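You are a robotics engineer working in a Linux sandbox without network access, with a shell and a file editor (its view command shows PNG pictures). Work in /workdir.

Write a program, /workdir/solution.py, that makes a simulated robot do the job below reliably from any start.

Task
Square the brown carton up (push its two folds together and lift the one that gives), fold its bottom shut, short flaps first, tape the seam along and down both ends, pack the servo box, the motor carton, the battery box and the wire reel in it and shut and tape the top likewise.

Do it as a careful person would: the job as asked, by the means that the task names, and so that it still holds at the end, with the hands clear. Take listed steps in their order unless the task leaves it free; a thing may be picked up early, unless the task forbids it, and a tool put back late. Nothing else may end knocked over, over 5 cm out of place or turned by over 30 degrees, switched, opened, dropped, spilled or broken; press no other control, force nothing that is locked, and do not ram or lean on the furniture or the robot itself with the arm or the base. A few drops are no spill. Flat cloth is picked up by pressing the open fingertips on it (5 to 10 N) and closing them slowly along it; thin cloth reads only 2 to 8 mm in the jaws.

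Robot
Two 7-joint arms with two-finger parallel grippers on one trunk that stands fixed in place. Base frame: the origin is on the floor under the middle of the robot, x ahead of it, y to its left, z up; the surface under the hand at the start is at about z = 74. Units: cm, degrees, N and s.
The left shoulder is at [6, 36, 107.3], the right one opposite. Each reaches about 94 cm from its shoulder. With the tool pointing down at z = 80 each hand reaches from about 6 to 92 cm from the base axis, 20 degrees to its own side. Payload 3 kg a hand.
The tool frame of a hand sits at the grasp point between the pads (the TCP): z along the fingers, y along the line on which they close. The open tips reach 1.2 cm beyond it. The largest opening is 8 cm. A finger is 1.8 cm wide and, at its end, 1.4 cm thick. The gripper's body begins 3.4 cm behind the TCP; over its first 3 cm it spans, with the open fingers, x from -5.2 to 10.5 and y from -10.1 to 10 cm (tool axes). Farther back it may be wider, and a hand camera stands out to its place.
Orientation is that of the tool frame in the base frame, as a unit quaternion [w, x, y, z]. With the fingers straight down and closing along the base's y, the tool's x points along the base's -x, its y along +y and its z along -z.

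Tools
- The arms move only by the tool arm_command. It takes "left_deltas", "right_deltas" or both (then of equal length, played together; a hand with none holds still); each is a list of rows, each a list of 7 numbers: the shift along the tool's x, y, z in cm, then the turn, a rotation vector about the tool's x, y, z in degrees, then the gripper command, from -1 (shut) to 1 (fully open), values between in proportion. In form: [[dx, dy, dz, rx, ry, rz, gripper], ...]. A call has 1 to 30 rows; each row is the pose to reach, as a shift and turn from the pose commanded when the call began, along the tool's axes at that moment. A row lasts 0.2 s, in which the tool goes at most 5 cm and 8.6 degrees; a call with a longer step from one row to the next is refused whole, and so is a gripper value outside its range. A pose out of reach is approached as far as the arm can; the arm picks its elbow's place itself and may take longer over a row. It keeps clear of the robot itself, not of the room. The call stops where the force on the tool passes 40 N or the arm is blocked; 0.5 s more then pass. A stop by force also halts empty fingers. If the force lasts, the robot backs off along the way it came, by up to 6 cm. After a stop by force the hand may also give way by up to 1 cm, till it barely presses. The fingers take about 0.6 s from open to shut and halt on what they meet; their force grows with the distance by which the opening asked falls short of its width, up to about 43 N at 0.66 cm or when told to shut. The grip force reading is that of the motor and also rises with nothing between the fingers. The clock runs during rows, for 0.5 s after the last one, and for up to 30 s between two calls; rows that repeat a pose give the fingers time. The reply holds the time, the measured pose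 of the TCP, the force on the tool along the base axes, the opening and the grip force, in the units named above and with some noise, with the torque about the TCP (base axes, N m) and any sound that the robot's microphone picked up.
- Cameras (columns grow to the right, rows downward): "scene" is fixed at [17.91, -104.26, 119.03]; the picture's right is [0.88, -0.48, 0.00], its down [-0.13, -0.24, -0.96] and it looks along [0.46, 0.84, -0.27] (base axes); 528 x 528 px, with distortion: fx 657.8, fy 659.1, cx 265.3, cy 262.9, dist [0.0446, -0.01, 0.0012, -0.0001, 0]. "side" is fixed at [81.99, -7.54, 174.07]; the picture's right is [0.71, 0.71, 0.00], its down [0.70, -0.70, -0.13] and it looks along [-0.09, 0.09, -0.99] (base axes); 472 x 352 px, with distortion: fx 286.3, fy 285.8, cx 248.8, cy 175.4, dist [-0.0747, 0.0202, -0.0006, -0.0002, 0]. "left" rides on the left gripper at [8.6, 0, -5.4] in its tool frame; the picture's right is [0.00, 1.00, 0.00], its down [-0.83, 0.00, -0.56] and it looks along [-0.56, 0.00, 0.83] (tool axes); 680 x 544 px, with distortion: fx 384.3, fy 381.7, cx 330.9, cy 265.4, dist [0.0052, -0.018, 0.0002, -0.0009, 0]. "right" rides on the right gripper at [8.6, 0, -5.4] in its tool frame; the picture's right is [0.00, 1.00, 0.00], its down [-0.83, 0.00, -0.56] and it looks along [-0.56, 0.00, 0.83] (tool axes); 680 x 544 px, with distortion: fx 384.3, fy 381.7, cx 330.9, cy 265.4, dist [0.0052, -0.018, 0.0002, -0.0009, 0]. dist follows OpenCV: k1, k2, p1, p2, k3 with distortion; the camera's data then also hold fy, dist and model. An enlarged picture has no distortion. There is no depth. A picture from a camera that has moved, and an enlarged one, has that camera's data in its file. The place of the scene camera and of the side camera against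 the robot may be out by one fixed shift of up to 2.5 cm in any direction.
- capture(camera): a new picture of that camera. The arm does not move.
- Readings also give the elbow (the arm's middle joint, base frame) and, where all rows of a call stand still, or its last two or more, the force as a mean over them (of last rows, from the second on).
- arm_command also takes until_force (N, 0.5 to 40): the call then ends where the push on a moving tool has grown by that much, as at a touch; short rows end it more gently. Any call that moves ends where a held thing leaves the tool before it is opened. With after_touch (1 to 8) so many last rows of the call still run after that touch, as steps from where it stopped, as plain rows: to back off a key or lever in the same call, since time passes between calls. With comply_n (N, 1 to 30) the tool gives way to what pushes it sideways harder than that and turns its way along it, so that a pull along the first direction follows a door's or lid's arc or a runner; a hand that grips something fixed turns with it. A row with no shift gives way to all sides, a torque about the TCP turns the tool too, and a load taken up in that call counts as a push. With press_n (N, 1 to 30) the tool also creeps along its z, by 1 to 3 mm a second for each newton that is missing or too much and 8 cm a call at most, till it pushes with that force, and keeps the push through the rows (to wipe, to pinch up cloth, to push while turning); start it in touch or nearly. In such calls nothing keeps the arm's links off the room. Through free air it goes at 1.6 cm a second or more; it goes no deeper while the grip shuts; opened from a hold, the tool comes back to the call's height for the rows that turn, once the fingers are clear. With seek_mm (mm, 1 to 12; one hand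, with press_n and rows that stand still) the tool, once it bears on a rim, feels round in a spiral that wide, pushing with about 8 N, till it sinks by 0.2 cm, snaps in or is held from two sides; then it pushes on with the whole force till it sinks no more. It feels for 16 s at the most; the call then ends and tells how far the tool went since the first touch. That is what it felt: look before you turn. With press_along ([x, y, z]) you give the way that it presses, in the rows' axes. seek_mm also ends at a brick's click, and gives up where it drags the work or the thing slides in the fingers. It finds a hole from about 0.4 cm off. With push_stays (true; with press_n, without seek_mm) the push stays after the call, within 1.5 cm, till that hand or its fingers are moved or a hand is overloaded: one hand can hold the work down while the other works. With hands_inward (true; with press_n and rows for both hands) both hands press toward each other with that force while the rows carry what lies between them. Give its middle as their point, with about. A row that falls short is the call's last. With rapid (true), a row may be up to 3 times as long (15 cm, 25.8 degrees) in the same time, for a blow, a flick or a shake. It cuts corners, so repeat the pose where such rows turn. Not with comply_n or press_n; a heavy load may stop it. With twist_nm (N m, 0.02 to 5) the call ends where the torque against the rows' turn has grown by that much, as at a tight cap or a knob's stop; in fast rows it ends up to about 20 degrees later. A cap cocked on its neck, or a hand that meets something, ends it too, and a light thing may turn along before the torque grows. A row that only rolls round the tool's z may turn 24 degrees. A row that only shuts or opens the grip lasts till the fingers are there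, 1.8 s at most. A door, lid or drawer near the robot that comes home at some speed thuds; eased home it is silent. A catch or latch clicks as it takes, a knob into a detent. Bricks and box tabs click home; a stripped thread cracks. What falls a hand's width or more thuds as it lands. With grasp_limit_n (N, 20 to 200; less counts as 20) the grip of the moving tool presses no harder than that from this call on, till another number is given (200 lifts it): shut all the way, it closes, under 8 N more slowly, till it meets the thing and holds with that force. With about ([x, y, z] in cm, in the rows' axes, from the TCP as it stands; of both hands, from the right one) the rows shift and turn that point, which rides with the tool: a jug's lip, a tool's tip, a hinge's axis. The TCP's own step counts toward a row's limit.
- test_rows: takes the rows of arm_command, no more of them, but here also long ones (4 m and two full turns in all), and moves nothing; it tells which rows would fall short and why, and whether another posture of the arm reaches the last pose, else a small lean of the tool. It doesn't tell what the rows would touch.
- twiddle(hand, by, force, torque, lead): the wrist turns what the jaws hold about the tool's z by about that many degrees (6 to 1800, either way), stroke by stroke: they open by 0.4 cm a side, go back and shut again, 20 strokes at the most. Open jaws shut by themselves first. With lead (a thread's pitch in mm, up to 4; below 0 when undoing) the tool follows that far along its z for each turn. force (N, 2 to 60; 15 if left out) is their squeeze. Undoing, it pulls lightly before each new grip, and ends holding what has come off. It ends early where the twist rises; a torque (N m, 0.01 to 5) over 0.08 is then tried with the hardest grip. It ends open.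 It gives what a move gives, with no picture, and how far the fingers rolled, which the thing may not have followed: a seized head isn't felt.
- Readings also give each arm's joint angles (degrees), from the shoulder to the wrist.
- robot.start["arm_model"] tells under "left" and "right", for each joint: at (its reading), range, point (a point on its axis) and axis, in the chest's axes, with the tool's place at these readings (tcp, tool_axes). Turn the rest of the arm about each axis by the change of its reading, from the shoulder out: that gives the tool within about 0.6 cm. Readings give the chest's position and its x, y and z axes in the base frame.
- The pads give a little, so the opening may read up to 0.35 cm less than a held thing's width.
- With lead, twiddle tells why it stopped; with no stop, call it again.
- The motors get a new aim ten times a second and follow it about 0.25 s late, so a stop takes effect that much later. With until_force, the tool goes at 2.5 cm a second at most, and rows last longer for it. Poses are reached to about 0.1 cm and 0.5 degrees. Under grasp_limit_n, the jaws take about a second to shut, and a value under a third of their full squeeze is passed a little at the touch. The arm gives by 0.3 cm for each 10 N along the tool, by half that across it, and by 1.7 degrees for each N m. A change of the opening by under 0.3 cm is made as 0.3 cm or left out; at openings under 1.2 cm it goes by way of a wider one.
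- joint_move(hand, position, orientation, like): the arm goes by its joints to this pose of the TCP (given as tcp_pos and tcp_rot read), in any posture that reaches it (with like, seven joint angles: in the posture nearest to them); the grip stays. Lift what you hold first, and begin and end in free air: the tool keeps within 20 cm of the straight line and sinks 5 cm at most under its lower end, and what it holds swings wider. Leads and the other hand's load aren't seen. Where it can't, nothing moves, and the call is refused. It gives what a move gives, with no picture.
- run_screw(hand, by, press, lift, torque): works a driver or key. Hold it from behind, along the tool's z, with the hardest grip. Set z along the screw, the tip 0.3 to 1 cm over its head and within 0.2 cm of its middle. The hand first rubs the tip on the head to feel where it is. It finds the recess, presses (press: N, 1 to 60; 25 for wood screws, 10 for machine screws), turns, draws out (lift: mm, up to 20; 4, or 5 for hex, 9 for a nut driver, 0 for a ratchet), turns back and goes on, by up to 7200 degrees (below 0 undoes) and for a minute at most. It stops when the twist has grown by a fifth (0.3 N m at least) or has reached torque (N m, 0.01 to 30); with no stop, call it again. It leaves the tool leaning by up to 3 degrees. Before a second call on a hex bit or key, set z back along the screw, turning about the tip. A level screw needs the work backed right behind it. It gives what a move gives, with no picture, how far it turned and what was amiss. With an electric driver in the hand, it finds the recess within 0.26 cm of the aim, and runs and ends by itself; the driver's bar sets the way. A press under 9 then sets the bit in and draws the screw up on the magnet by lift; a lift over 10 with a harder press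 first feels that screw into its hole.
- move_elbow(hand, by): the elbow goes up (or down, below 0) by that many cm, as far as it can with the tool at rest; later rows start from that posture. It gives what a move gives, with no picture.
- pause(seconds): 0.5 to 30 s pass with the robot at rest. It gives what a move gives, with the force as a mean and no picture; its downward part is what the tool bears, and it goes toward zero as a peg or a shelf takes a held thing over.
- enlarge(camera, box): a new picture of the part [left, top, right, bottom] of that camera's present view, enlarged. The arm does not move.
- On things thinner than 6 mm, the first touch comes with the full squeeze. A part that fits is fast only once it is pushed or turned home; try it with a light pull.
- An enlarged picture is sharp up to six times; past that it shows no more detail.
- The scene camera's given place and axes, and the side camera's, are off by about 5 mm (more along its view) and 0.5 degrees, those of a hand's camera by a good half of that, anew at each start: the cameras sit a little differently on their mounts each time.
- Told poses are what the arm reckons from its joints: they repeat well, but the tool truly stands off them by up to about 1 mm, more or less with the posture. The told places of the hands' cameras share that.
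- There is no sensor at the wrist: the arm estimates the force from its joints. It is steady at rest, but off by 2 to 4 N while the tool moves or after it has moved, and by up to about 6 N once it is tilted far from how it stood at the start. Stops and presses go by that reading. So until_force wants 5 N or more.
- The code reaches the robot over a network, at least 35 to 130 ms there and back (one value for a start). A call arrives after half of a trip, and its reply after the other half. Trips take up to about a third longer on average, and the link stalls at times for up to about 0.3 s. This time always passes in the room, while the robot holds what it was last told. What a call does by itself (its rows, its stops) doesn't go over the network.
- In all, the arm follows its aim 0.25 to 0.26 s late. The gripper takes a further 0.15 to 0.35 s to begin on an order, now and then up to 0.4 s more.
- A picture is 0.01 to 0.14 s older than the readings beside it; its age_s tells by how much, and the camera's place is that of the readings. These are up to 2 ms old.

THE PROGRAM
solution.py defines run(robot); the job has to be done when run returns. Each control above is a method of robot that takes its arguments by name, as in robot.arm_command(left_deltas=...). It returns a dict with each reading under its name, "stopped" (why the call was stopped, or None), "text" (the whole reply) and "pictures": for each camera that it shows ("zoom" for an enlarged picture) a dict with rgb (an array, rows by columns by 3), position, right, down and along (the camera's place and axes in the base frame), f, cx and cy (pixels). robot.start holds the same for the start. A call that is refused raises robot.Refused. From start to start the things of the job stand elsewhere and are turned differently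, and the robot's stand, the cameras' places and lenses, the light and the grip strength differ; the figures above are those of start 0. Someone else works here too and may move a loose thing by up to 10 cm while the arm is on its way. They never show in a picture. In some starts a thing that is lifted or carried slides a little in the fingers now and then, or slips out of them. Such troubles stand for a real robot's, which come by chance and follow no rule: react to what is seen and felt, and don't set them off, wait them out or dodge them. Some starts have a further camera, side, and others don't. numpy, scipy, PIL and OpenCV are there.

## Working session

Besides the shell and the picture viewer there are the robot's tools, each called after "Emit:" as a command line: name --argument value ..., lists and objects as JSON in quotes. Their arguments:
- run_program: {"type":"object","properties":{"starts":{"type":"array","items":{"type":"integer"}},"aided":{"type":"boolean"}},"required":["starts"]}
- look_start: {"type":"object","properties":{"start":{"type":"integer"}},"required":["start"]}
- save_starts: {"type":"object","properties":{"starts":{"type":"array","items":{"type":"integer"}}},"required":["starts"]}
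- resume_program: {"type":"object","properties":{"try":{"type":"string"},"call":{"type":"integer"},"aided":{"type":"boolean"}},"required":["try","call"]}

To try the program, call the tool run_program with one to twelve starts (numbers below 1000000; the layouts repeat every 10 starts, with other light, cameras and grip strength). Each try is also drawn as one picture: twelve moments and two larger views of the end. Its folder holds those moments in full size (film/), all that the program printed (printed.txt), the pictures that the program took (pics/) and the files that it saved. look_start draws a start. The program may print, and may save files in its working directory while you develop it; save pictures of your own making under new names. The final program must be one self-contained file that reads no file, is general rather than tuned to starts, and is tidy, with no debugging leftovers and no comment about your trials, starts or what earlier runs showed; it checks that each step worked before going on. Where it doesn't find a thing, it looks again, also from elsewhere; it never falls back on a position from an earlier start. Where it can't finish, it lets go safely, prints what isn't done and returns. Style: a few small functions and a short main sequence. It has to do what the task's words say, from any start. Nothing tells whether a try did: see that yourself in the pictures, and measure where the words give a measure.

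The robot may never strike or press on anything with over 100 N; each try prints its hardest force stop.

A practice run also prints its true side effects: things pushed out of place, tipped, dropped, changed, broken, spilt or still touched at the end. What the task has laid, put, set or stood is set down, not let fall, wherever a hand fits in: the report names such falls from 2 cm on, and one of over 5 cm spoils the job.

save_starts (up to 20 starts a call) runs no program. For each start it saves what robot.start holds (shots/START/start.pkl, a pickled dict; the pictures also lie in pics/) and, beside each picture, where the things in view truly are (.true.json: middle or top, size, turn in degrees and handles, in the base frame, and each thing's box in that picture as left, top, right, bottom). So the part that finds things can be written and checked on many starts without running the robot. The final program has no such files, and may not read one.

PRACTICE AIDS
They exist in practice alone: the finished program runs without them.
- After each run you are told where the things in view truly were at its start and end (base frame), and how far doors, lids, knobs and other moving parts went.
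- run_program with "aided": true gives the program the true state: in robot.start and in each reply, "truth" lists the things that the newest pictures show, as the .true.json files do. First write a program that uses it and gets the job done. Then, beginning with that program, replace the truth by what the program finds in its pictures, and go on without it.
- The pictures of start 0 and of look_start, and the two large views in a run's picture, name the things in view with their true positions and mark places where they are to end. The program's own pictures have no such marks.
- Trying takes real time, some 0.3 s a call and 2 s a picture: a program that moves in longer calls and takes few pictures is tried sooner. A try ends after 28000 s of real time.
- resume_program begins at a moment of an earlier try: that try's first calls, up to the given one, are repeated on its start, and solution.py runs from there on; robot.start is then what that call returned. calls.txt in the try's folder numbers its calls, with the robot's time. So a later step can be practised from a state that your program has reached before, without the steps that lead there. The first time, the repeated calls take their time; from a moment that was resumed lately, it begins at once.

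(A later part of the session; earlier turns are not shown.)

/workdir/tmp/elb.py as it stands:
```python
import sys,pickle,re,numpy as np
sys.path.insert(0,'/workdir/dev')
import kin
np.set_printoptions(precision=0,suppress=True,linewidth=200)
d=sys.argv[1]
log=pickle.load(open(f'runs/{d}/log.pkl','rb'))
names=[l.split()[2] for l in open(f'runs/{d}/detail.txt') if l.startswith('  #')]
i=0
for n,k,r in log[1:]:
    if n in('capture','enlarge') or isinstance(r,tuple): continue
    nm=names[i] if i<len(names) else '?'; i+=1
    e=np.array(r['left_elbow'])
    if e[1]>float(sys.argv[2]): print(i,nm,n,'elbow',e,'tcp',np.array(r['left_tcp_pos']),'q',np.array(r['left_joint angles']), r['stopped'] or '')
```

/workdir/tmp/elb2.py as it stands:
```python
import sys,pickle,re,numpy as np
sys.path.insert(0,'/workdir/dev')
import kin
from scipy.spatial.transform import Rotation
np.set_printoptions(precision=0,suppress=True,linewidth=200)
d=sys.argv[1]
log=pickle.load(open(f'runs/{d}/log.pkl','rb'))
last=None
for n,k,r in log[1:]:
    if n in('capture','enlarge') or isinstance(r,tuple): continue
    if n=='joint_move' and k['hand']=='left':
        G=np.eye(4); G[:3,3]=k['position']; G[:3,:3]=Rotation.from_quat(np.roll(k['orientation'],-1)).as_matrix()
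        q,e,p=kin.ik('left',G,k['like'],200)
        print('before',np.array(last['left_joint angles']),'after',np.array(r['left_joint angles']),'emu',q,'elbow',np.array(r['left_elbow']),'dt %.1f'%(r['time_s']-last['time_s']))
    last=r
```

View /workdir/runs/047_start46/film.png

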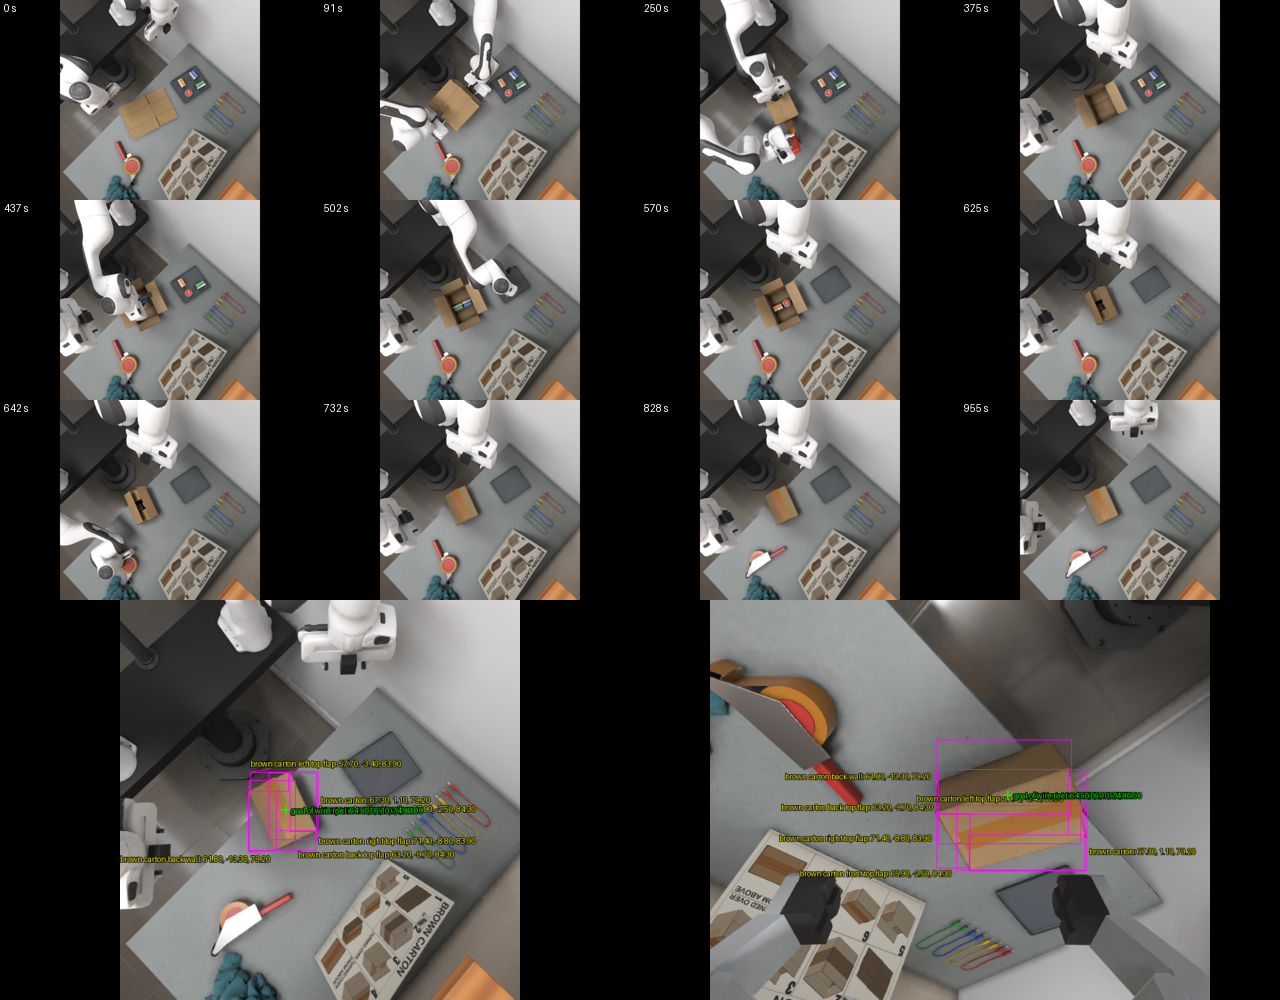

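```bash
cd /workdir && sed -n 113,190p runs/047_start46/detail.txt | cut -c1-200 | grep -v "rest:\|withdraw"
```

```text
  fit27 card [64.49 -5.76 69.4  90.09 91.15 53.6  50.84] overlap 0.954 (0.7s)
   ERR standing [ 0.03 -0.19  0.  ] yaw -0.2 true corner 89.0
  #134 t218 find_thing:365  r[ 72.8 -34.6 114.2] F[ 0  0 -1] g7.99
  fit28 gun [ 82.15 -40.22 -18.6 ] overlap 0.939 (0.1s)
  #136 t220 find_thing:365  r[ 82.2 -35.9 101.3] F[ 1 -2 -1] g7.99
  fit29 gun [ 82.09 -40.12 -18.65] overlap 0.947 (0.1s)
   MOVED red tape gun [ 84.1 -39.3  76.9] -> [ 81.8 -40.1  76.9] -18.0 0
   ERR tape gun [0.28 0.08 0.  ] yaw -0.7
  #139 t224 take_gun:706  r[ 78.1 -40.7  84. ] F[0 1 0] g5.98
  fit30 gun [-0.45 -0.01] overlap 0.923 (0.1s)
  #141 t228 take_gun:708  r[ 78.1 -40.7  76.9] F[ 0 -1  0] g5.98
  #142 t229 take_gun:709  r[ 78.1 -40.7  76.9] F[ 0 -1  2] g2.21 G24
  fit31 gun [ 1.65 -0.23 -2.45] overlap 0.946 (0.1s)
   HELD red tape gun true [-3.33  1.76 -0.03] seen [-1.94  1.85 -0.38] guess [-3.6   1.85 -0.  ] tilt 0
  #145 t231 tape:721  r[ 76.  -40.7  90.8] F[ 0  0 -5] g2.21 G24
  #146 t237 tape:723  r[ 85.3 -13.6 111.7] F[-1  3 -6] g2.18 G24
  fit32 gun [ 1.73 -0.24 -1.61] overlap 0.916 (0.1s)
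   MOVED red tape gun [ 81.8 -40.1  76.9] -> [ 86.3 -14.  108.1] 159.0 90
   HELD red tape gun true [-3.4   1.68 -0.  ] seen [-1.87  1.85 -0.34] guess [-3.6   1.85 -0.  ] tilt 90
  #149 t240 lay_tape:671  l[60.2 -4.2 99.3] F[-2  0  0] g7.99
  #150 t242 lay_tape:672  l[60.3 -4.2 93.4] F[-1  2 12] g5.88
  #151 t244 lay_tape:673  r[ 87.1 -14.2 102.7] F[-3  5 -5] g2.18 G24
  #152 t245 lay_tape:674  r[ 86.2 -13.9 102.6] F[-1  3 -4] g2.18 G24
  #153 t245 lay_tape:674  r[ 85.9 -13.8 102.5] F[-1  4 -5] g2.18 G24
  #154 t246 lay_tape:674  r[ 85.7 -13.8 102.6] F[-2  6 -6] g2.18 G24
  #155 t247 lay_tape:674  r[ 85.5 -13.7 102.6] F[-2  5 -7] g2.18 G24
  #156 t248 lay_tape:674  r[ 85.2 -13.6 102.6] F[-1  5 -5] g2.18 G24
  #157 t249 lay_tape:674  r[ 85.  -13.5 102.6] F[-1  4 -4] g2.18 G24
  #158 t249 lay_tape:674  r[ 84.9 -13.4 102.6] F[ 1  2 -4] g2.21 G24
  #159 t250 lay_tape:674  r[ 84.7 -13.4 102.7] F[ 3  2 -4] g2.21 G25 heard=rip
  #160 t253 lay_tape:675  r[ 84.2 -13.2 108.2] F[-1  3 -6] g2.21 G24 heard=rip
  #161 t256 lay_tape:676  r[ 80.1 -11.6 108.1] F[1 3 0] g2.18 G25 heard=rip, rip
  #162 t260 lay_tape:677  l[66.4 -0.5 95.3] F[-1 -1  0] g5.98
  #163 t261 lay_tape:678  l[66.4 -0.6 93.4] F[-4  1 12] g5.98
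  #164 t268 lay_tape:679  r[ 54.2  -1.8 110.4] F[-2  3 -7] g2.18 G24 heard=rip, rip, rip, rip
  #165 t272 lay_tape:680  r[ 37.9   4.2 101.5] F[-2  4 -7] g2.18 G24
  #166 t274 lay_tape:681  r[ 38.5   4.  101.5] F[-1  4 -6] g2.18 G23
  #167 t274 lay_tape:681  r[ 38.8   3.9 101.5] F[-2  4 -6] g2.18 G24
  #168 t275 lay_tape:681  r[ 39.    3.8 101.4] F[-2  4 -5] g2.18 G24
  #169 t276 lay_tape:681  r[ 39.2   3.8 101.4] F[-2  3 -7] g2.18 G24
  #170 t276 lay_tape:681  r[ 39.4   3.7 101.5] F[-2  3 -6] g2.18 G24
  #171 t277 lay_tape:681  r[ 39.6   3.6 101.5] F[-6  5 -7] g2.18 G24
  #172 t278 lay_tape:681  r[ 39.7   3.6 101.5] F[-8  6 -5] g2.21 G24 heard=rip
  #173 t280 lay_tape:682  r[39.9  3.5 98.9] F[-5  5 -4] g2.21 G24 heard=rip
  #174 t283 lay_tape:683  r[ 45.3   1.5 103.6] F[-3  4 -7] g2.24 G24 heard=snap
  #175 t285 lay_tape:684  r[ 41.2   3.  103.5] F[-1  4 -4] g2.24 G24
  #176 t287 lay_tape:685  l[ 71.5  13.  103.4] F[ 0 -2 -1] g5.98
  #177 t288 lay_tape:686  r[ 48.1   0.4 109.9] F[-2  3 -5] g2.18 G24
  fit33 gun [ 1.75 -0.18 -1.6 ] overlap 0.914 (0.1s)
   MOVED red tape gun [ 86.3 -14.  108.1] -> [ 50.5  -0.6 107.1] -22.0 90
   HELD red tape gun true [-3.39  1.72 -0.11] seen [-1.85  1.85 -0.28] guess [-3.6   1.85 -0.  ] tilt 90
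  #180 t295 tape:729  r[ 74.  -40.2  94. ] F[ 0 -1 -5] g2.18 G24
  #181 t297 tape:729  r[ 78.1 -40.7  79.9] F[ 0  0 -5] g2.18 G24
  #182 t299 tape:730  r[ 78.1 -40.7  76.9] F[-2  1 -4] g2.21 G24 stopped=stopped in row 1 (right hand): the force on the tool changed by as much as was asked; the commanded pose now lies on the row's 
  #183 t300 tape:731  r[ 78.1 -40.7  76.9] F[-2  1 -1] g5.98
  #184 t302 tape:732  r[ 78.1 -40.7  91.9] F[ 1  1 -1] g5.98
  fit34 card [ 64.46  -5.68  69.94  90.21 101.98  81.91 100.73] overlap 0.953 (0.8s)
   ERR standing [ 0.05 -0.02  0.  ] yaw 0.1 true corner 89.2
  #191 t312 is_taped:691  l[ 49.4  -0.2 104.9] F[ 1 -1  2] g7.99 r[ 79.4 -11.2 104.8] F[ 1  0 -2] g7.99
CONTRAST [0.53 0.58 0.46 0.52 0.53 0.58] [0.15 0.18 0.49 0.5  0.52 0.51]
== turn the carton over
  fit35 card [64.46 -5.7  69.6  90.25 90.83 86.34 99.59] overlap 0.952 (0.9s)
   ERR standing [ 0.04 -0.02  0.  ] yaw -0.3 true corner 89.2
  #200 t322 turn_over:625  l[68.2  4.3 85.8] F[ 0  0 -1] g7.99 r[ 60.8 -15.7  85.9] F[-2  4 -2] g7.99
```

```bash
cd /workdir && grep -v "rest:\|withdraw\|find_thing\|ERR" runs/047_start49/detail.txt | cut -c1-230 | awk '/== square/,/== stand/' ; grep -v "rest:\|withdraw\|find_thing" runs/047_start49/detail.txt | cut -c1-200 | awk '/== tape the bottom/,/== turn/'
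```

```text
== square the carton up
  fit13 card [61.83 -6.67  1.31  2.94] overlap 0.976 (0.3s)
  #45 t57 square_up:476  l[61.3 13.7 78.4] F[ 1 -1  0] g4.0 r[ 62.3 -27.1  78.8] F[0 0 0] g3.94
  fit14 card [0.72 0.04] overlap 0.973 (0.2s)
  #48 t59 square_up:478  l[61.4 13.7 75.5] F[2 0 1] g4.0 r[ 62.3 -27.   75.8] F[0 0 0] g3.94
  #49 t61 square_up:479  l[61.5 12.8 75.5] F[ 1 14  2] g4.0 r[ 62.4 -26.2  75.8] F[  0 -15   1] g3.94
  #50 t62 square_up:481  l[61.5 12.8 75.6] F[ 1 14 -1] g4.0 r[ 62.4 -26.   78.8] F[ -1 -16   1] g3.94
  #51 t69 square_up:483  l[61.6  2.  87.3] F[1 0 0] g4.0 r[ 62.2 -24.   89.7] F[ 1  0 -1] g3.94
  #52 t71 square_up:483  l[61.7  0.6 88.7] F[ 3  1 -2] g4.0 r[ 62.1 -18.1  90.6] F[-2 -1  0] g3.94
  #53 t87 square_up:484 pause l[61.7  0.6 88.7] F[ 3  1 -2] g4.0 r[ 62.1 -18.1  90.6] F[-2 -2  0] g3.94
  #54 t92 square_up:486  l[61.7  4.6 82.3] F[ 3  1 -1] g4.0 r[ 62.4 -20.6  90.8] F[0 1 3] g3.94 stopped=stopped in row 20 (left hand): the arm was blocked (forearm on something outside); the commanded pose is now the measured one 
square the carton up: stopped in row 20 (left hand): the arm was blocked (forearm on something outside); the commanded pose is now the measured one
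  fit15 card [60.47 -7.84 10.57 74.43] overlap 0.961 (0.5s)
== stand it bottom up
== tape the bottom
  fit22 card [62.73 -5.33 68.93 90.49 95.58 51.39 52.48] overlap 0.966 (0.8s)
   ERR standing [-0.15  0.53  0.  ] yaw -0.1 true corner 89.6
  fit23 gun [ 68.35 -42.86  -6.4 ] overlap 0.938 (0.2s)
  fit24 gun [ 68.24 -42.86  -6.43] overlap 0.940 (0.1s)
   ERR tape gun [-0.47  0.09  0.  ] yaw 0.6
  #120 t195 take_gun:706  r[ 64.5 -44.3  83.9] F[-1  0  2] g6.0
  fit25 gun [-0.03  0.29] overlap 0.924 (0.1s)
  #122 t199 take_gun:708  r[ 64.4 -44.3  76.9] F[-1 -1  1] g6.0
  #123 t200 take_gun:709  r[ 64.4 -44.3  76.9] F[-1  0  0] g2.19 G44
  fit26 gun [-0.01  0.23  2.51] overlap 0.793 (0.1s)
   HELD red tape gun true [-4.    1.7   0.02] seen [-3.61  1.85  0.39] guess [-3.6   1.85 -0.  ] tilt 0
  #126 t202 tape:721  r[ 62.4 -44.3  90.8] F[ 1 -1 -3] g2.19 G44
  #127 t208 tape:723  r[ 83.4 -13.4 111.9] F[ 0  5 -5] g2.19 G44
  fit27 gun [-3.1   1.67 -6.49] overlap 0.823 (0.1s)
   MOVED red tape gun [ 68.6 -43.1  76.9] -> [ 84.5 -13.7 107.5] 157.0 90
   HELD red tape gun true [-4.11  1.81  0.11] seen [-6.68  1.85  1.26] guess [-3.6   1.85 -0.  ] tilt 90
  #130 t211 lay_tape:671  l[58.5 -3.7 99.3] F[-1  0  0] g8.0
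  #131 t213 lay_tape:672  l[58.5 -3.7 93.4] F[-1 -1 10] g5.92
  #132 t215 lay_tape:673  r[ 85.2 -14.  102.6] F[-2  3 -3] g2.19 G44
  #133 t216 lay_tape:674  r[ 84.3 -13.6 102.6] F[ 0  4 -2] g2.19 G44
  #134 t217 lay_tape:674  r[ 84.2 -13.6 102.6] F[ 1  2 -4] g2.19 G44
  #135 t218 lay_tape:674  r[ 83.9 -13.6 102.6] F[ 3  2 -4] g2.19 G44
  #136 t218 lay_tape:674  r[ 83.8 -13.5 102.6] F[ 4  3 -4] g2.19 G44 heard=rip
  #137 t222 lay_tape:675  r[ 83.3 -13.3 108.2] F[ 2  3 -3] g2.19 G45 heard=rip, rip
  #138 t225 lay_tape:676  r[ 78.8 -11.8 109.9] F[18 -3 28] g2.59 G44
  #139 t231 tape:729  r[ 62.5 -44.3  90.9] F[-1  0 -2] g2.19 G44 heard=snap
  #140 t232 tape:729  r[ 64.5 -44.3  79.9] F[ 1  1 -3] g2.19 G44
  #141 t234 tape:730  r[ 64.5 -44.3  76.9] F[1 0 4] g2.19 G44
  #142 t236 tape:731  r[ 64.5 -44.3  77. ] F[1 0 0] g5.98
  #143 t237 tape:732  r[ 64.4 -44.3  91.9] F[1 0 0] g5.98
tape the bottom: the gun does not sit in the fingers
  fit28 card [ 62.7   -5.2   68.65  90.29  89.93 102.53  86.17] overlap 0.966 (0.7s)
   ERR standing [-0.23  0.5   0.  ] yaw -0.4 true corner 89.9
  fit29 gun [ 68.37 -42.87  -6.31] overlap 0.939 (0.1s)
  fit30 gun [ 68.32 -42.89  -6.45] overlap 0.942 (0.1s)
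   MOVED red tape gun [ 84.5 -13.7 107.5] -> [ 68.7 -43.1  76.9] -6.0 0
   ERR tape gun [-0.4   0.16  0.  ] yaw -0.4
  #161 t260 take_gun:706  r[ 64.5 -44.4  84. ] F[0 1 1] g5.98
  fit31 gun [-0.05  0.29] overlap 0.923 (0.1s)
  #163 t264 take_gun:708  r[ 64.5 -44.4  76.9] F[ 1 -1  2] g5.98
  #164 t265 take_gun:709  r[ 64.5 -44.4  76.9] F[ 1 -2  2] g2.19 G44
  fit32 gun [-0.04  0.19  3.5 ] overlap 0.767 (0.1s)
   HELD red tape gun true [-4.06  1.72 -0.01] seen [-3.63  1.85  0.41] guess [-3.6   1.85 -0.  ] tilt 0
  #167 t268 tape:721  r[ 62.5 -44.3  90.8] F[-1 -1 -4] g2.19 G44
  #168 t274 tape:723  r[ 83.5 -13.3 111.8] F[ 0  4 -4] g2.19 G44
  fit33 gun [ 0.27  0.21 -4.69] overlap 0.761 (0.1s)
   MOVED red tape gun [ 68.7 -43.1  76.9] -> [ 84.4 -13.6 107.5] 156.0 90
   HELD red tape gun true [-4.05  1.66  0.07] seen [-3.32  1.85 -0.08] guess [-3.6   1.85 -0.  ] tilt 90
  #171 t277 lay_tape:671  l[58.5 -3.5 99.3] F[ 0 -1  0] g8.0
  #172 t279 lay_tape:672  l[58.4 -3.6 93.3] F[-2  1  9] g6.0
  #173 t281 lay_tape:673  r[ 85.2 -14.  102.6] F[ 1  3 -4] g2.19 G44
  #174 t282 lay_tape:674  r[ 84.3 -13.7 102.6] F[ 1  3 -4] g2.19 G44
  #175 t282 lay_tape:674  r[ 84.  -13.6 102.6] F[ 0  3 -3] g2.19 G44
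  #176 t283 lay_tape:674  r[ 83.9 -13.5 102.6] F[ 2  3 -6] g2.19 G44
  #177 t284 lay_tape:674  r[ 83.7 -13.5 102.7] F[ 4  2 -4] g2.19 G44 heard=rip
  #178 t287 lay_tape:675  r[ 83.2 -13.2 108.3] F[ 0  2 -3] g2.19 G44 heard=rip, rip
  #179 t290 lay_tape:676  r[ 78.8 -11.8 109.8] F[17 -2 29] g2.58 G44
  #180 t297 tape:729  r[ 62.5 -44.4  90.9] F[ 0  1 -4] g2.19 G44 heard=snap
  #181 t298 tape:729  r[ 64.5 -44.4  79.9] F[ 0  0 -4] g2.19 G44
  #182 t300 tape:730  r[ 64.6 -44.3  76.9] F[2 2 0] g2.19 G45
  #183 t302 tape:731  r[ 64.6 -44.4  76.9] F[1 1 0] g5.98
  #184 t303 tape:732  r[ 64.5 -44.3  91.9] F[2 0 2] g5.98
tape the bottom: the gun does not sit in the fingers
  fit34 card [62.75 -5.18 68.75 90.3  92.   84.77 84.34] overlap 0.965 (0.8s)
   ERR standing [-0.19  0.54  0.  ] yaw -0.3 true corner 89.7
  fit35 gun [ 68.49 -42.88  -6.27] overlap 0.937 (0.1s)
  fit36 gun [ 68.43 -42.91  -6.36] overlap 0.939 (0.2s)
   MOVED red tape gun [ 84.4 -13.6 107.5] -> [ 68.8 -43.1  76.9] -6.0 0
   ERR tape gun [-0.38  0.15  0.  ] yaw -0.4
  #202 t327 take_gun:706  r[ 64.7 -44.4  84. ] F[0 0 1] g5.98
  fit37 gun [-0.01  0.31] overlap 0.925 (0.1s)
  #204 t330 take_gun:708  r[ 64.6 -44.4  76.9] F[0 1 0] g5.98
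  #205 t332 take_gun:709  r[ 64.6 -44.4  76.9] F[1 0 0] g2.19 G44
  fit38 gun [0.15 0.09 2.59] overlap 0.758 (0.1s)
   HELD red tape gun true [-4.    1.74 -0.04] seen [-3.44  1.85  0.25] guess [-3.6   1.85 -0.  ] tilt 0
  #208 t334 tape:721  r[ 62.6 -44.4  90.9] F[ 0  1 -5] g2.19 G44
  #209 t340 tape:723  r[ 83.5 -13.2 111.8] F[ 0  3 -6] g2.19 G44
  fit39 gun [-3.09  1.54 -7.39] overlap 0.821 (0.1s)
   MOVED red tape gun [ 68.8 -43.1  76.9] -> [ 84.5 -13.6 107.6] 158.0 90
   HELD red tape gun true [-3.99  1.77  0.02] seen [-6.66  1.85  1.08] guess [-3.6   1.85 -0.  ] tilt 90
  #212 t343 lay_tape:671  l[58.4 -3.6 99.3] F[-1 -1  0] g8.0
  #213 t345 lay_tape:672  l[58.5 -3.6 93.3] F[ 0 -4  9] g6.0
  #214 t347 lay_tape:673  r[ 85.2 -14.  102.6] F[ 0  3 -2] g2.19 G44
  #215 t348 lay_tape:674  r[ 84.4 -13.6 102.6] F[ 0  3 -4] g2.19 G43
  #216 t349 lay_tape:674  r[ 84.1 -13.5 102.6] F[ 2  3 -4] g2.19 G44
  #217 t349 lay_tape:674  r[ 84.  -13.5 102.6] F[ 1  3 -4] g2.19 G44
  #218 t350 lay_tape:674  r[ 83.8 -13.4 102.6] F[ 4  2 -1] g2.19 G44 heard=rip
  #219 t354 lay_tape:675  r[ 83.3 -13.1 108.2] F[ 1  3 -3] g2.19 G44 heard=rip
  #220 t356 lay_tape:676  r[ 78.8 -11.8 109.8] F[18 -5 28] g2.58 G44 heard=rip
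  #221 t363 tape:729  r[ 62.7 -44.4  90.9] F[ 0  1 -4] g2.19 G43 heard=snap
  #222 t364 tape:729  r[ 64.7 -44.4  79.9] F[ 0  0 -2] g2.19 G44
  #223 t366 tape:730  r[ 64.6 -44.4  76.9] F[-2  2  1] g2.19 G44
  #224 t368 tape:731  r[ 64.6 -44.4  76.9] F[1 1 1] g5.98
  #225 t370 tape:732  r[ 64.7 -44.3  91.8] F[1 1 0] g5.98
tape the bottom: the gun does not sit in the fingers
  fit40 card [ 62.78  -5.18  68.55  90.23  90.81  82.75 101.97] overlap 0.965 (0.7s)
   ERR standing [-0.18  0.51  0.  ] yaw -0.5 true corner 89.7
  fit41 gun [ 68.54 -42.95  -6.38] overlap 0.940 (0.1s)
  fit42 gun [ 68.43 -42.94  -6.38] overlap 0.939 (0.1s)
   MOVED red tape gun [ 84.5 -13.6 107.6] -> [ 68.8 -43.1  76.9] -6.0 0
   ERR tape gun [-0.39  0.12  0.  ] yaw -0.4
  #243 t395 take_gun:706  r[ 64.7 -44.3  83.9] F[0 0 1] g5.98
  fit43 gun [0.03 0.3 ] overlap 0.928 (0.0s)
  #245 t398 take_gun:708  r[ 64.6 -44.4  76.9] F[-1  1  0] g5.98
  #246 t400 take_gun:709  r[ 64.6 -44.4  76.9] F[-1  1  0] g2.19 G44
  fit44 gun [-0.38  0.38  3.68] overlap 0.788 (0.1s)
   HELD red tape gun true [-3.98  1.73  0.03] seen [-3.97  1.85  0.62] guess [-3.6   1.85 -0.  ] tilt 0
  #249 t402 tape:721  r[ 62.7 -44.4  90.9] F[ 1  1 -3] g2.19 G44
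  #250 t408 tape:723  r[ 83.5 -13.4 111.8] F[ 1  4 -3] g2.19 G44
  fit45 gun [ -0.23   0.53 -13.67] overlap 0.810 (0.1s)
   MOVED red tape gun [ 68.8 -43.1  76.9] -> [ 84.4 -13.6 107.6] 158.0 90
   HELD red tape gun true [-3.99  1.65  0.16] seen [-3.73  1.85 -0.32] guess [-3.6   1.85 -0.  ] tilt 90
  #253 t411 lay_tape:671  l[58.5 -3.4 99.4] F[ 0  1 -1] g8.0
  #254 t413 lay_tape:672  l[58.6 -3.6 93.3] F[-2  2  9] g6.0
  #255 t414 lay_tape:673  r[ 85.2 -14.  102.6] F[ 1  3 -3] g2.19 G44
  #256 t416 lay_tape:674  r[ 84.4 -13.6 102.6] F[ 2  3 -3] g2.19 G44
  #257 t416 lay_tape:674  r[ 84.1 -13.5 102.6] F[ 1  2 -2] g2.19 G44
  #258 t417 lay_tape:674  r[ 83.9 -13.5 102.6] F[ 3  0 -4] g2.19 G44
  #259 t418 lay_tape:674  r[ 83.8 -13.5 102.6] F[ 4 -2 -3] g2.19 G44 heard=rip
  #260 t421 lay_tape:675  r[ 83.2 -13.2 108.3] F[ 1  3 -4] g2.19 G44 heard=rip, rip
  #261 t424 lay_tape:676  r[ 78.4 -11.4 108.6] F[5 1 8] g2.19 G44 heard=rip
  #262 t428 lay_tape:677  l[64.8  0.  95.4] F[ 3  0 -1] g6.0
  #263 t429 lay_tape:678  l[64.8 -0.  93.4] F[ 0 -2 13] g5.98
  #264 t436 lay_tape:679  r[ 52.5  -1.1 110.4] F[ 0  3 -4] g2.19 G44 heard=rip, rip, rip, rip
  #265 t441 lay_tape:680  r[ 36.4   5.2 101.5] F[-1  3 -3] g2.19 G44
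  #266 t442 lay_tape:681  r[ 37.    4.9 101.4] F[ 0  3 -2] g2.19 G44
  #267 t442 lay_tape:681  r[ 37.2   4.9 101.5] F[ 0  4 -2] g2.19 G44
  #268 t443 lay_tape:681  r[ 37.4   4.8 101.4] F[ 0  4 -3] g2.19 G44
  #269 t444 lay_tape:681  r[ 37.6   4.7 101.5] F[ 0  4 -4] g2.19 G44
  #270 t445 lay_tape:681  r[ 37.9   4.6 101.5] F[ 0  3 -3] g2.19 G44
  #271 t446 lay_tape:681  r[ 38.1   4.5 101.5] F[-2  3 -4] g2.19 G44
  #272 t446 lay_tape:681  r[ 38.3   4.5 101.5] F[-4  6 -3] g2.19 G44 heard=rip
  #273 t448 lay_tape:682  r[38.4  4.4 99. ] F[-7  6 -2] g2.19 G44 heard=rip
  #274 t452 lay_tape:683  r[ 43.6   2.4 103.7] F[-4  6 -3] g2.19 G44 heard=snap
  #275 t453 lay_tape:684  r[ 39.6   4.  103.5] F[ 0  2 -5] g2.19 G44
  #276 t455 lay_tape:685  l[ 70.1  13.5 103.4] F[ 3 -2 -1] g6.0
  #277 t456 lay_tape:686  r[ 46.5   1.2 109.9] F[-1  3 -4] g2.19 G44
  fit46 gun [0.23 0.11 2.27] overlap 0.729 (0.1s)
   MOVED red tape gun [ 84.4 -13.6 107.6] -> [ 49.1   0.3 106.5] -21.0 90
   HELD red tape gun true [-3.99  1.72  0.07] seen [-3.37  1.85  0.25] guess [-3.6   1.85 -0.  ] tilt 90
  #280 t463 tape:729  r[ 62.9 -43.   94.7] F[ 0 -1 -4] g2.19 G44
  #281 t465 tape:729  r[ 64.6 -44.3  79.9] F[ 0  0 -3] g2.19 G44
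  #282 t467 tape:730  r[ 64.7 -44.4  76.9] F[1 1 3] g2.19 G44
  #283 t469 tape:731  r[ 64.6 -44.4  76.9] F[1 1 1] g5.98
  #284 t471 tape:732  r[ 64.7 -44.4  91.9] F[2 2 0] g5.98
  fit47 card [ 62.75  -5.17  68.95  90.18 111.1   80.44  82.78] overlap 0.961 (0.8s)
   ERR standing [-0.19  0.57  0.  ] yaw -0.1 true corner 90.0
  #291 t481 is_taped:691  l[ 47.8   0.6 104.9] F[ 0  0 -1] g8.0 r[ 77.7 -10.9 104.9] F[0 0 0] g8.0
CONTRAST [0.56 0.56 0.49 0.51 0.54 0.59] [0.16 0.28 0.48 0.48 0.5  0.5 ]
== turn the carton over
```

```bash
cd /workdir && python3 tmp/elb.py 047_start49 38 | cut -c1-200 | awk '{k=$2; if(k!=p) print; p=k}'; echo; python3 tmp/elb.py 047_start46 38 | cut -c1-200| awk '{k=$2; if(k!=p) print; p=k}'; grep -h "leant" runs/047*/detail.txt | cut -c1-60,150-400; python3 tmp/elb2.py 047_start49 | head -12
```

```text
25 square_up:483 arm_command elbow [ 32.  38. 127.] tcp [62.  2. 87.] q [-19.  42.  49. 116.  39.  21.  73.] 
27 square_up:484 pause elbow [ 34.  45. 121.] tcp [62.  1. 89.] q [-32.  58.  63. 115.  47.  22.  55.] 
28 square_up:486 arm_command elbow [ 35.  44. 121.] tcp [62.  5. 82.] q [-29.  56.  54. 114.  48.  22.  52.] stopped in row 20 (left hand): the arm was blocked (forearm on something outside); the comm
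29 withdraw:801 arm_command elbow [ 35.  44. 121.] tcp [62.  5. 82.] q [-29.  56.  54. 114.  48.  22.  52.] 
30 withdraw:802 arm_command elbow [ 34.  45. 122.] tcp [62.  6. 83.] q [-30.  55.  54. 116.  48.  23.  52.] stopped in row 3 (left hand): the arm was blocked (hand on something outside); the commanded
31 withdraw:804 joint_move elbow [  9.  39. 140.] tcp [ 56.  30. 116.] q [ 36. -12. -26. 117.  -5.  74. -34.] 
32 withdraw:801 arm_command elbow [  9.  39. 140.] tcp [ 56.  30. 116.] q [ 36. -12. -26. 117.  -5.  74. -34.] 
33 withdraw:802 arm_command elbow [  9.  39. 140.] tcp [ 56.  30. 116.] q [ 36. -12. -26. 117.  -5.  74. -34.] 
34 withdraw:804 joint_move elbow [  9.  39. 140.] tcp [ 56.  30. 116.] q [ 36. -12. -26. 117.  -5.  74. -34.] 
38 stand_up:502 arm_command elbow [  9.  38. 140.] tcp [ 56.  30. 114.] q [ 32. -11. -24. 120.  -5.  70. -34.] 
39 stand_up:503 joint_move elbow [  9.  38. 140.] tcp [ 56.  30. 114.] q [ 32. -11. -24. 120.  -5.  70. -34.] 
40 stand_up:504 arm_command elbow [  9.  38. 140.] tcp [ 56.  30. 114.] q [ 32. -11. -24. 120.  -5.  70. -34.] 
41 stand_up:505 arm_command elbow [  9.  38. 140.] tcp [ 56.  30. 114.] q [ 32. -11. -24. 120.  -5.  70. -34.] 
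42 stand_up:506 arm_command elbow [  9.  38. 140.] tcp [ 56.  30. 114.] q [ 32. -11. -24. 120.  -5.  70. -34.] 
43 stand_up:509 arm_command elbow [  9.  38. 140.] tcp [ 56.  30. 114.] q [ 32. -11. -24. 120.  -5.  71. -34.] 
45 stand_up:512 arm_command elbow [  9.  38. 140.] tcp [ 56.  30. 114.] q [ 32. -11. -24. 120.  -5.  70. -34.] stopped in row 1 (right hand): the force on the tool changed by as much as was asked; the
46 stand_up:513 arm_command elbow [  9.  38. 140.] tcp [ 56.  30. 114.] q [ 32. -11. -24. 120.  -5.  70. -34.] 
47 stand_up:514 arm_command elbow [  9.  38. 140.] tcp [ 56.  30. 114.] q [ 32. -11. -24. 120.  -5.  70. -34.] 
88 withdraw:804 joint_move elbow [  9.  38. 140.] tcp [ 56.  30. 116.] q [ 35. -12. -26. 117.  -5.  73. -34.] 
89 withdraw:801 arm_command elbow [  9.  38. 140.] tcp [ 56.  30. 116.] q [ 36. -12. -26. 117.  -5.  74. -34.] 
90 withdraw:802 arm_command elbow [  9.  38. 140.] tcp [ 56.  30. 116.] q [ 35. -12. -26. 117.  -5.  73. -34.] 
91 withdraw:804 joint_move elbow [  9.  38. 140.] tcp [ 56.  30. 116.] q [ 35. -12. -26. 117.  -5.  74. -34.] 
119 withdraw:801 arm_command elbow [  9.  39. 140.] tcp [ 56.  30. 116.] q [ 36. -12. -27. 117.  -6.  73. -34.] 
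120 withdraw:802 arm_command elbow [  9.  39. 140.] tcp [ 56.  30. 116.] q [ 36. -12. -27. 117.  -6.  73. -34.] 
121 withdraw:804 joint_move elbow [  9.  39. 140.] tcp [ 56.  30. 116.] q [ 36. -12. -27. 117.  -6.  73. -34.] 
149 withdraw:801 arm_command elbow [  9.  39. 140.] tcp [ 56.  30. 116.] q [ 37. -12. -27. 117.  -6.  74. -33.] 
150 withdraw:802 arm_command elbow [  9.  39. 140.] tcp [ 56.  30. 116.] q [ 37. -12. -27. 117.  -6.  74. -33.] 
151 withdraw:804 joint_move elbow [  9.  39. 140.] tcp [ 56.  30. 116.] q [ 37. -12. -27. 117.  -6.  74. -33.] 
255 take_part:753 arm_command elbow [ 32.  43. 126.] tcp [78. 34. 88.] q [ -22.   43.   28.   94.  -28.   40. -167.] stopped in row 17 (left hand): the arm was blocked; the commanded pose is now the m
256 withdraw:801 arm_command elbow [ 32.  43. 126.] tcp [78. 34. 88.] q [ -22.   43.   28.   94.  -28.   40. -167.] 
257 withdraw:802 arm_command elbow [ 27.  41. 132.] tcp [ 78.  34. 110.] q [ -26.   28.   36.   84.  -18.   63. -173.] 
258 withdraw:804 joint_move elbow [  9.  38. 140.] tcp [ 56.  30. 116.] q [ 36. -12. -27. 117.  -5.  74. -34.] 
259 withdraw:801 arm_command elbow [  9.  38. 140.] tcp [ 56.  30. 116.] q [ 36. -12. -27. 117.  -5.  74. -34.] 
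260 withdraw:802 arm_command elbow [  9.  38. 140.] tcp [ 56.  30. 116.] q [ 36. -12. -27. 117.  -5.  74. -34.] 
261 withdraw:804 joint_move elbow [  9.  38. 140.] tcp [ 56.  30. 116.] q [ 36. -12. -27. 117.  -5.  74. -34.] 
326 lay_tape:677 arm_command elbow [ 36.  43. 118.] tcp [64.  0. 88.] q [-26.  62.  62.  98. -16.  45. -83.] 
327 lay_tape:678 arm_command elbow [ 36.  43. 117.] tcp [64.  0. 86.] q [-26.  64.  60.  98. -17.  44. -84.] 
328 lay_tape:679 arm_command elbow [ 36.  43. 117.] tcp [64.  0. 86.] q [-26.  64.  60.  98. -17.  44. -84.] 
329 lay_tape:680 arm_command elbow [ 36.  42. 117.] tcp [64.  0. 86.] q [-26.  64.  60.  98. -17.  44. -84.] 
330 lay_tape:681 arm_command elbow [ 36.  42. 117.] tcp [64.  0. 86.] q [-26.  64.  60.  98. -17.  44. -84.] 
337 lay_tape:682 arm_command elbow [ 36.  42. 117.] tcp [64.  0. 86.] q [-25.  64.  60.  97. -17.  44. -84.] 
338 lay_tape:683 arm_command elbow [ 36.  42. 117.] tcp [64.  0. 86.] q [-25.  64.  60.  97. -17.  44. -84.] 
339 lay_tape:684 arm_command elbow [ 36.  42. 117.] tcp [64.  0. 86.] q [-25.  64.  60.  98. -17.  44. -84.] 
340 lay_tape:685 arm_command elbow [ 35.  45. 120.] tcp [66.  5. 93.] q [-32.  60.  66.  98. -15.  52. -84.] stopped in row 5 (left hand): the arm was blocked (forearm on something outside); the comma
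341 tape:729 arm_command elbow [ 35.  45. 120.] tcp [66.  5. 93.] q [-32.  60.  66.  98. -15.  52. -84.] 
343 tape:730 arm_command elbow [ 35.  45. 120.] tcp [66.  5. 93.] q [-32.  60.  66.  98. -15.  52. -84.] 
344 tape:731 arm_command elbow [ 35.  45. 120.] tcp [66.  5. 93.] q [-32.  60.  66.  98. -15.  52. -84.] 
345 tape:732 arm_command elbow [ 35.  45. 120.] tcp [66.  5. 93.] q [-32.  60.  66.  98. -15.  52. -84.] 
346 withdraw:801 arm_command elbow [ 35.  45. 120.] tcp [66.  5. 93.] q [-32.  60.  66.  97. -15.  52. -84.] 
347 withdraw:802 arm_command elbow [ 34.  45. 121.] tcp [66.  5. 93.] q [-32.  59.  66.  98. -15.  52. -84.] stopped in row 2 (left hand): the arm was blocked (forearm on something outside); the comma
348 withdraw:804 joint_move elbow [  9.  39. 140.] tcp [ 56.  30. 116.] q [ 36. -12. -27. 117.  -6.  73. -34.] 
349 withdraw:801 arm_command elbow [  9.  39. 140.] tcp [ 56.  30. 116.] q [ 36. -12. -27. 117.  -6.  73. -34.] 
350 withdraw:802 arm_command elbow [  9.  39. 140.] tcp [ 56.  30. 116.] q [ 36. -12. -27. 117.  -6.  73. -34.] 
351 withdraw:804 joint_move elbow [  9.  39. 140.] tcp [ 56.  30. 116.] q [ 36. -12. -27. 117.  -6.  73. -34.] 
386 lay_tape:685 arm_command elbow [ 31.  40. 128.] tcp [69. 14. 96.] q [ -20.   39.   37.   92.   19.   64. -109.] 
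387 lay_tape:686 arm_command elbow [ 31.  40. 128.] tcp [69. 14. 96.] q [ -20.   39.   37.   92.   19.   64. -109.] 
388 tape:729 arm_command elbow [ 31.  40. 128.] tcp [69. 14. 96.] q [ -20.   39.   37.   92.   19.   64. -109.] 
390 tape:730 arm_command elbow [ 31.  40. 128.] tcp [69. 14. 96.] q [ -20.   39.   37.   92.   19.   64. -109.] stopped in row 1 (right hand): the force on the tool changed by as much as was asked; th
391 tape:731 arm_command elbow [ 31.  40. 128.] tcp [69. 14. 96.] q [ -20.   39.   37.   92.   19.   64. -109.] 
392 tape:732 arm_command elbow [ 31.  40. 128.] tcp [69. 14. 96.] q [ -20.   39.   37.   92.   19.   64. -109.] 

25 square_up:483 arm_command elbow [ 33.  40. 126.] tcp [62.  1. 89.] q [-21.  45.  49. 112.  68.  35.  44.] 
26 square_up:484 pause elbow [ 33.  40. 126.] tcp [62.  1. 89.] q [-21.  45.  49. 112.  68.  35.  44.] 
27 square_up:486 arm_command elbow [ 35.  40. 121.] tcp [62.  7. 77.] q [-18.  54.  40. 110.  60.  29.  42.] 
28 square_up:489 arm_command elbow [ 35.  41. 121.] tcp [62.  9. 77.] q [-20.  53.  39. 111.  59.  31.  41.] 
68 withdraw:804 joint_move elbow [  9.  39. 140.] tcp [ 56.  30. 116.] q [ 36. -12. -27. 117.  -6.  73. -34.] 
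69 withdraw:801 arm_command elbow [  9.  39. 140.] tcp [ 56.  30. 116.] q [ 36. -12. -27. 117.  -6.  73. -34.] 
70 withdraw:802 arm_command elbow [  9.  39. 140.] tcp [ 56.  30. 116.] q [ 36. -12. -27. 117.  -6.  73. -34.] 
71 withdraw:804 joint_move elbow [  9.  39. 140.] tcp [ 56.  30. 116.] q [ 36. -12. -27. 117.  -6.  73. -34.] 
158 withdraw:801 arm_command elbow [  9.  39. 140.] tcp [ 56.  30. 116.] q [ 36. -12. -27. 117.  -6.  73. -33.] 
159 withdraw:802 arm_command elbow [  9.  39. 140.] tcp [ 56.  30. 116.] q [ 36. -12. -27. 117.  -6.  73. -33.] 
160 withdraw:804 joint_move elbow [  9.  39. 140.] tcp [ 56.  30. 116.] q [ 36. -12. -27. 117.  -6.  73. -33.] 
255 lay_tape:677 arm_command elbow [ 36.  40. 118.] tcp [67. -1. 88.] q [-20.  62.  57.  91. -10.  48. -87.] 
256 lay_tape:678 arm_command elbow [ 37.  40. 117.] tcp [67. -1. 86.] q [-19.  64.  56.  90. -11.  47. -88.] 
257 lay_tape:679 arm_command elbow [ 37.  40. 117.] tcp [67. -1. 86.] q [-19.  64.  56.  90. -11.  47. -88.] 
258 lay_tape:680 arm_command elbow [ 37.  40. 117.] tcp [67. -1. 86.] q [-19.  64.  56.  90. -11.  47. -88.] 
259 lay_tape:681 arm_command elbow [ 37.  40. 117.] tcp [67. -1. 86.] q [-19.  64.  56.  90. -11.  47. -88.] 
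266 lay_tape:682 arm_command elbow [ 37.  40. 117.] tcp [67. -1. 86.] q [-19.  64.  56.  90. -11.  47. -88.] 
267 lay_tape:683 arm_command elbow [ 37.  40. 117.] tcp [67. -1. 86.] q [-19.  64.  56.  90. -11.  47. -88.] 
268 lay_tape:684 arm_command elbow [ 37.  40. 117.] tcp [67. -1. 86.] q [-19.  64.  56.  90. -11.  47. -88.] 
269 lay_tape:685 arm_command elbow [ 34.  44. 122.] tcp [71. 11. 96.] q [-29.  54.  57.  86.  -4.  62. -95.] stopped in row 6 (left hand): the arm was blocked (forearm on something outside); the comma
270 tape:729 arm_command elbow [ 34.  44. 122.] tcp [71. 11. 96.] q [-29.  54.  57.  86.  -4.  62. -95.] 
272 tape:730 arm_command elbow [ 34.  44. 122.] tcp [71. 11. 96.] q [-29.  54.  57.  86.  -4.  62. -95.] 
273 tape:731 arm_command elbow [ 34.  44. 122.] tcp [71. 11. 96.] q [-29.  54.  57.  86.  -4.  62. -95.] 
274 tape:732 arm_command elbow [ 34.  44. 122.] tcp [71. 11. 96.] q [-29.  54.  57.  86.  -4.  62. -95.] 
275 withdraw:801 arm_command elbow [ 34.  44. 122.] tcp [71. 11. 96.] q [-29.  54.  57.  86.  -4.  62. -95.] 
276 withdraw:802 arm_command elbow [ 32.  42. 126.] tcp [ 72.  12. 110.] q [-30.  47.  61.  76.   0.  77. -90.] 
277 withdraw:804 joint_move elbow [  9.  39. 140.] tcp [ 56.  30. 116.] q [ 36. -12. -27. 117.  -6.  74. -34.] 
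278 withdraw:801 arm_command elbow [  9.  39. 140.] tcp [ 56.  30. 116.] q [ 36. -12. -27. 117.  -6.  74. -34.] 
279 withdraw:802 arm_command elbow [  9.  39. 140.] tcp [ 56.  30. 116.] q [ 36. -12. -27. 117.  -6.  74. -34.] 
280 withdraw:804 joint_move elbow [  9.  39. 140.] tcp [ 56.  30. 116.] q [ 36. -12. -27. 117.  -6.  74. -34.] 
320 withdraw:801 arm_command elbow [ 33.  38. 126.] tcp [72. 13. 96.] q [ -14.   43.   32.   84.   20.   67. -108.] 
322 withdraw:804 joint_move elbow [  9.  39. 140.] tcp [ 56.  30. 116.] q [ 37. -12. -27. 117.  -5.  74. -34.] 
323 withdraw:801 arm_command elbow [  9.  39. 140.] tcp [ 56.  30. 116.] q [ 37. -12. -27. 117.  -5.  74. -34.] 
324 withdraw:802 arm_command elbow [  9.  39. 140.] tcp [ 56.  30. 116.] q [ 36. -12. -27. 117.  -5.  74. -34.] 
325 withdraw:804 joint_move elbow [  9.  39. 140.] tcp [ 56.  30. 116.] q [ 36. -12. -27. 117.  -5.  74. -34.] 
344 withdraw:801 arm_command elbow [  9.  38. 140.] tcp [ 56.  30. 116.] q [ 33. -12. -24. 117.  -5.  73. -34.] 
345 withdraw:802 arm_command elbow [  9.  38. 140.] tcp [ 56.  30. 116.] q [ 33. -12. -24. 117.  -5.  73. -34.] 
346 withdraw:804 joint_move elbow [  9.  38. 140.] tcp [ 56.  30. 116.] q [ 33. -12. -24. 117.  -5.  73. -34.] 
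365 withdraw:801 arm_command elbow [  9.  38. 140.] tcp [ 56.  30. 116.] q [ 31. -11. -22. 117.  -4.  74. -35.] 
391 withdraw:804 joint_move elbow [  9.  39. 140.] tcp [ 56.  30. 116.] q [ 36. -12. -27. 117.  -6.  74. -34.] 
392 withdraw:801 arm_command elbow [  9.  39. 140.] tcp [ 56.  30. 116.] q [ 36. -12. -27. 117.  -6.  74. -34.] 
393 withdraw:802 arm_command elbow [  9.  39. 140.] tcp [ 56.  30. 116.] q [ 36. -12. -27. 117.  -6.  74. -34.] 
394 withdraw:804 joint_move elbow [  9.  39. 140.] tcp [ 56.  30. 116.] q [ 36. -12. -27. 117.  -6.  74. -34.] 
  #447 t700 lay_tape:685  l[71.3 11.1 95.6] F[-1  0 -1] g6.0); the commanded pose is now the measured one TEXT: ['the left forearm leant on something, up to 47 N']
  #54 t92 square_up:486  l[61.7  4.6 82.3] F[ 3  1 -1] g4.0 ocked (forearm on something outside); the commanded pose is now the measured one TEXT: ['the left forearm leant on something, up to 99 N']
  #56 t94 withdraw:802  l[61.6  5.7 83.1] F[ 2 -2 -1] g6.0 s commanded pose is now the measured one TEXT: ['the left forearm leant on something, up to 30 N']
  #57 t97 withdraw:804 joint_move l[ 56.  30. 116.] F[ 1 -1 
  #405 t653 take_part:753  l[78.1 33.8 87.9] F[ 1 -1  0] g5.the measured one TEXT: ['the left forearm leant on something, up to 65 N']
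  #541 t875 lay_tape:685  l[66.   4.7 92.8] F[ 3 -1  0] g6.0); the commanded pose is now the measured one TEXT: ['the left forearm leant on something, up to 49 N']
  #542 t881 tape:729  r[ 63.2 -41.9  97.6] F[ 0  2 -2] g2.19
  #543 t884 tape:729  r[ 64.8 -44.4  79.9] F[ 0  1 -3] g2.19
  #544 t886 tape:730  r[ 64.8 -44.5  76.9] F[ 2 -1  3] g2.19
  #545 t887 tape:731  r[ 64.8 -44.5  76.9] F[1 1 0] g5.98 TE
  #546 t890 tape:732  r[ 64.7 -44.4  91.9] F[1 1 0] g5.98 TE
  #547 t891 withdraw:801  l[66.   4.7 92.8] F[ 3 -1  1] g8.0
  #548 t892 withdraw:802  l[65.8  4.6 93. ] F[ 4 -2  0] g8.0; the commanded pose is now the measured one TEXT: ['the left forearm leant on something, up to 38 N']
  #549 t895 withdraw:804 joint_move l[ 56.  30. 116.] F[ 2 -
before [  5.   0.  17.  99.  10.  73. -55.] after [  5.   0.  17.  99.  10.  73. -55.] emu [ 53.   0. -31.  99.  10.  73. -56.] elbow [ 14.  33. 139.] dt 2.1
before [  3.   0.  18. 100.  10.  73. -56.] after [  3.   0.  18. 100.  10.  73. -56.] emu [ 53.   0. -31.  99.  10.  73. -56.] elbow [ 14.  33. 139.] dt 2.2
before [-30.  55.  54. 116.  48.  23.  52.] after [ 36. -12. -26. 117.  -5.  74. -34.] emu [ 44. -13. -34. 117.  -8.  74. -32.] elbow [  9.  39. 140.] dt 3.2
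before [ 42.   1. -21.  99.  10.  74. -56.] after [ 42.   0. -21.  99.  10.  74. -56.] emu [ 53.   0. -31.  99.  10.  73. -56.] elbow [ 14.  33. 139.] dt 0.9
before [ 39.   0. -18.  99.  10.  73. -56.] after [ 39.   0. -18.  99.  10.  73. -56.] emu [ 53.   0. -31.  99.  10.  73. -56.] elbow [ 14.  33. 139.] dt 1.1
before [ 37.   0. -15. 100.  10.  73. -56.] after [ 37.   0. -15. 100.  10.  73. -56.] emu [ 53.   0. -31.  99.  10.  73. -56.] elbow [ 14.  33. 139.] dt 1.1
before [ 32.   0. -11.  99.  10.  73. -56.] after [ 32.   0. -11.  99.  10.  73. -56.] emu [ 53.   0. -31.  99.  10.  73. -56.] elbow [ 14.  33. 139.] dt 1.9
before [ 43.   8.  -5. 111.  -8.  42.  22.] after [ 35. -12. -26. 117.  -5.  73. -34.] emu [ 44. -13. -34. 117.  -8.  74. -32.] elbow [  9.  38. 140.] dt 2.2
before [ 42.   0. -21.  99.  10.  73. -56.] after [ 42.   0. -21. 100.  10.  73. -56.] emu [ 53.   0. -31.  99.  10.  73. -56.] elbow [ 14.  33. 139.] dt 0.9
before [ 53.   8. -16. 112.  -5.  42.  20.] after [ 36. -12. -27. 117.  -6.  73. -34.] emu [ 44. -13. -34. 117.  -8.  74. -32.] elbow [  9.  39. 140.] dt 2.2
before [ 43.   0. -21.  99.  10.  74. -56.] after [ 43.   0. -21.  99.  10.  73. -56.] emu [ 53.   0. -31.  99.  10.  73. -56.] elbow [ 14.  33. 139.] dt 1.0
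before [ 54.   8. -16. 111.  -5.  42.  20.] after [ 37. -12. -27. 117.  -6.  74. -33.] emu [ 44. -13. -34. 117.  -8.  74. -32.] elbow [  9.  39. 140.] dt 2.1
```

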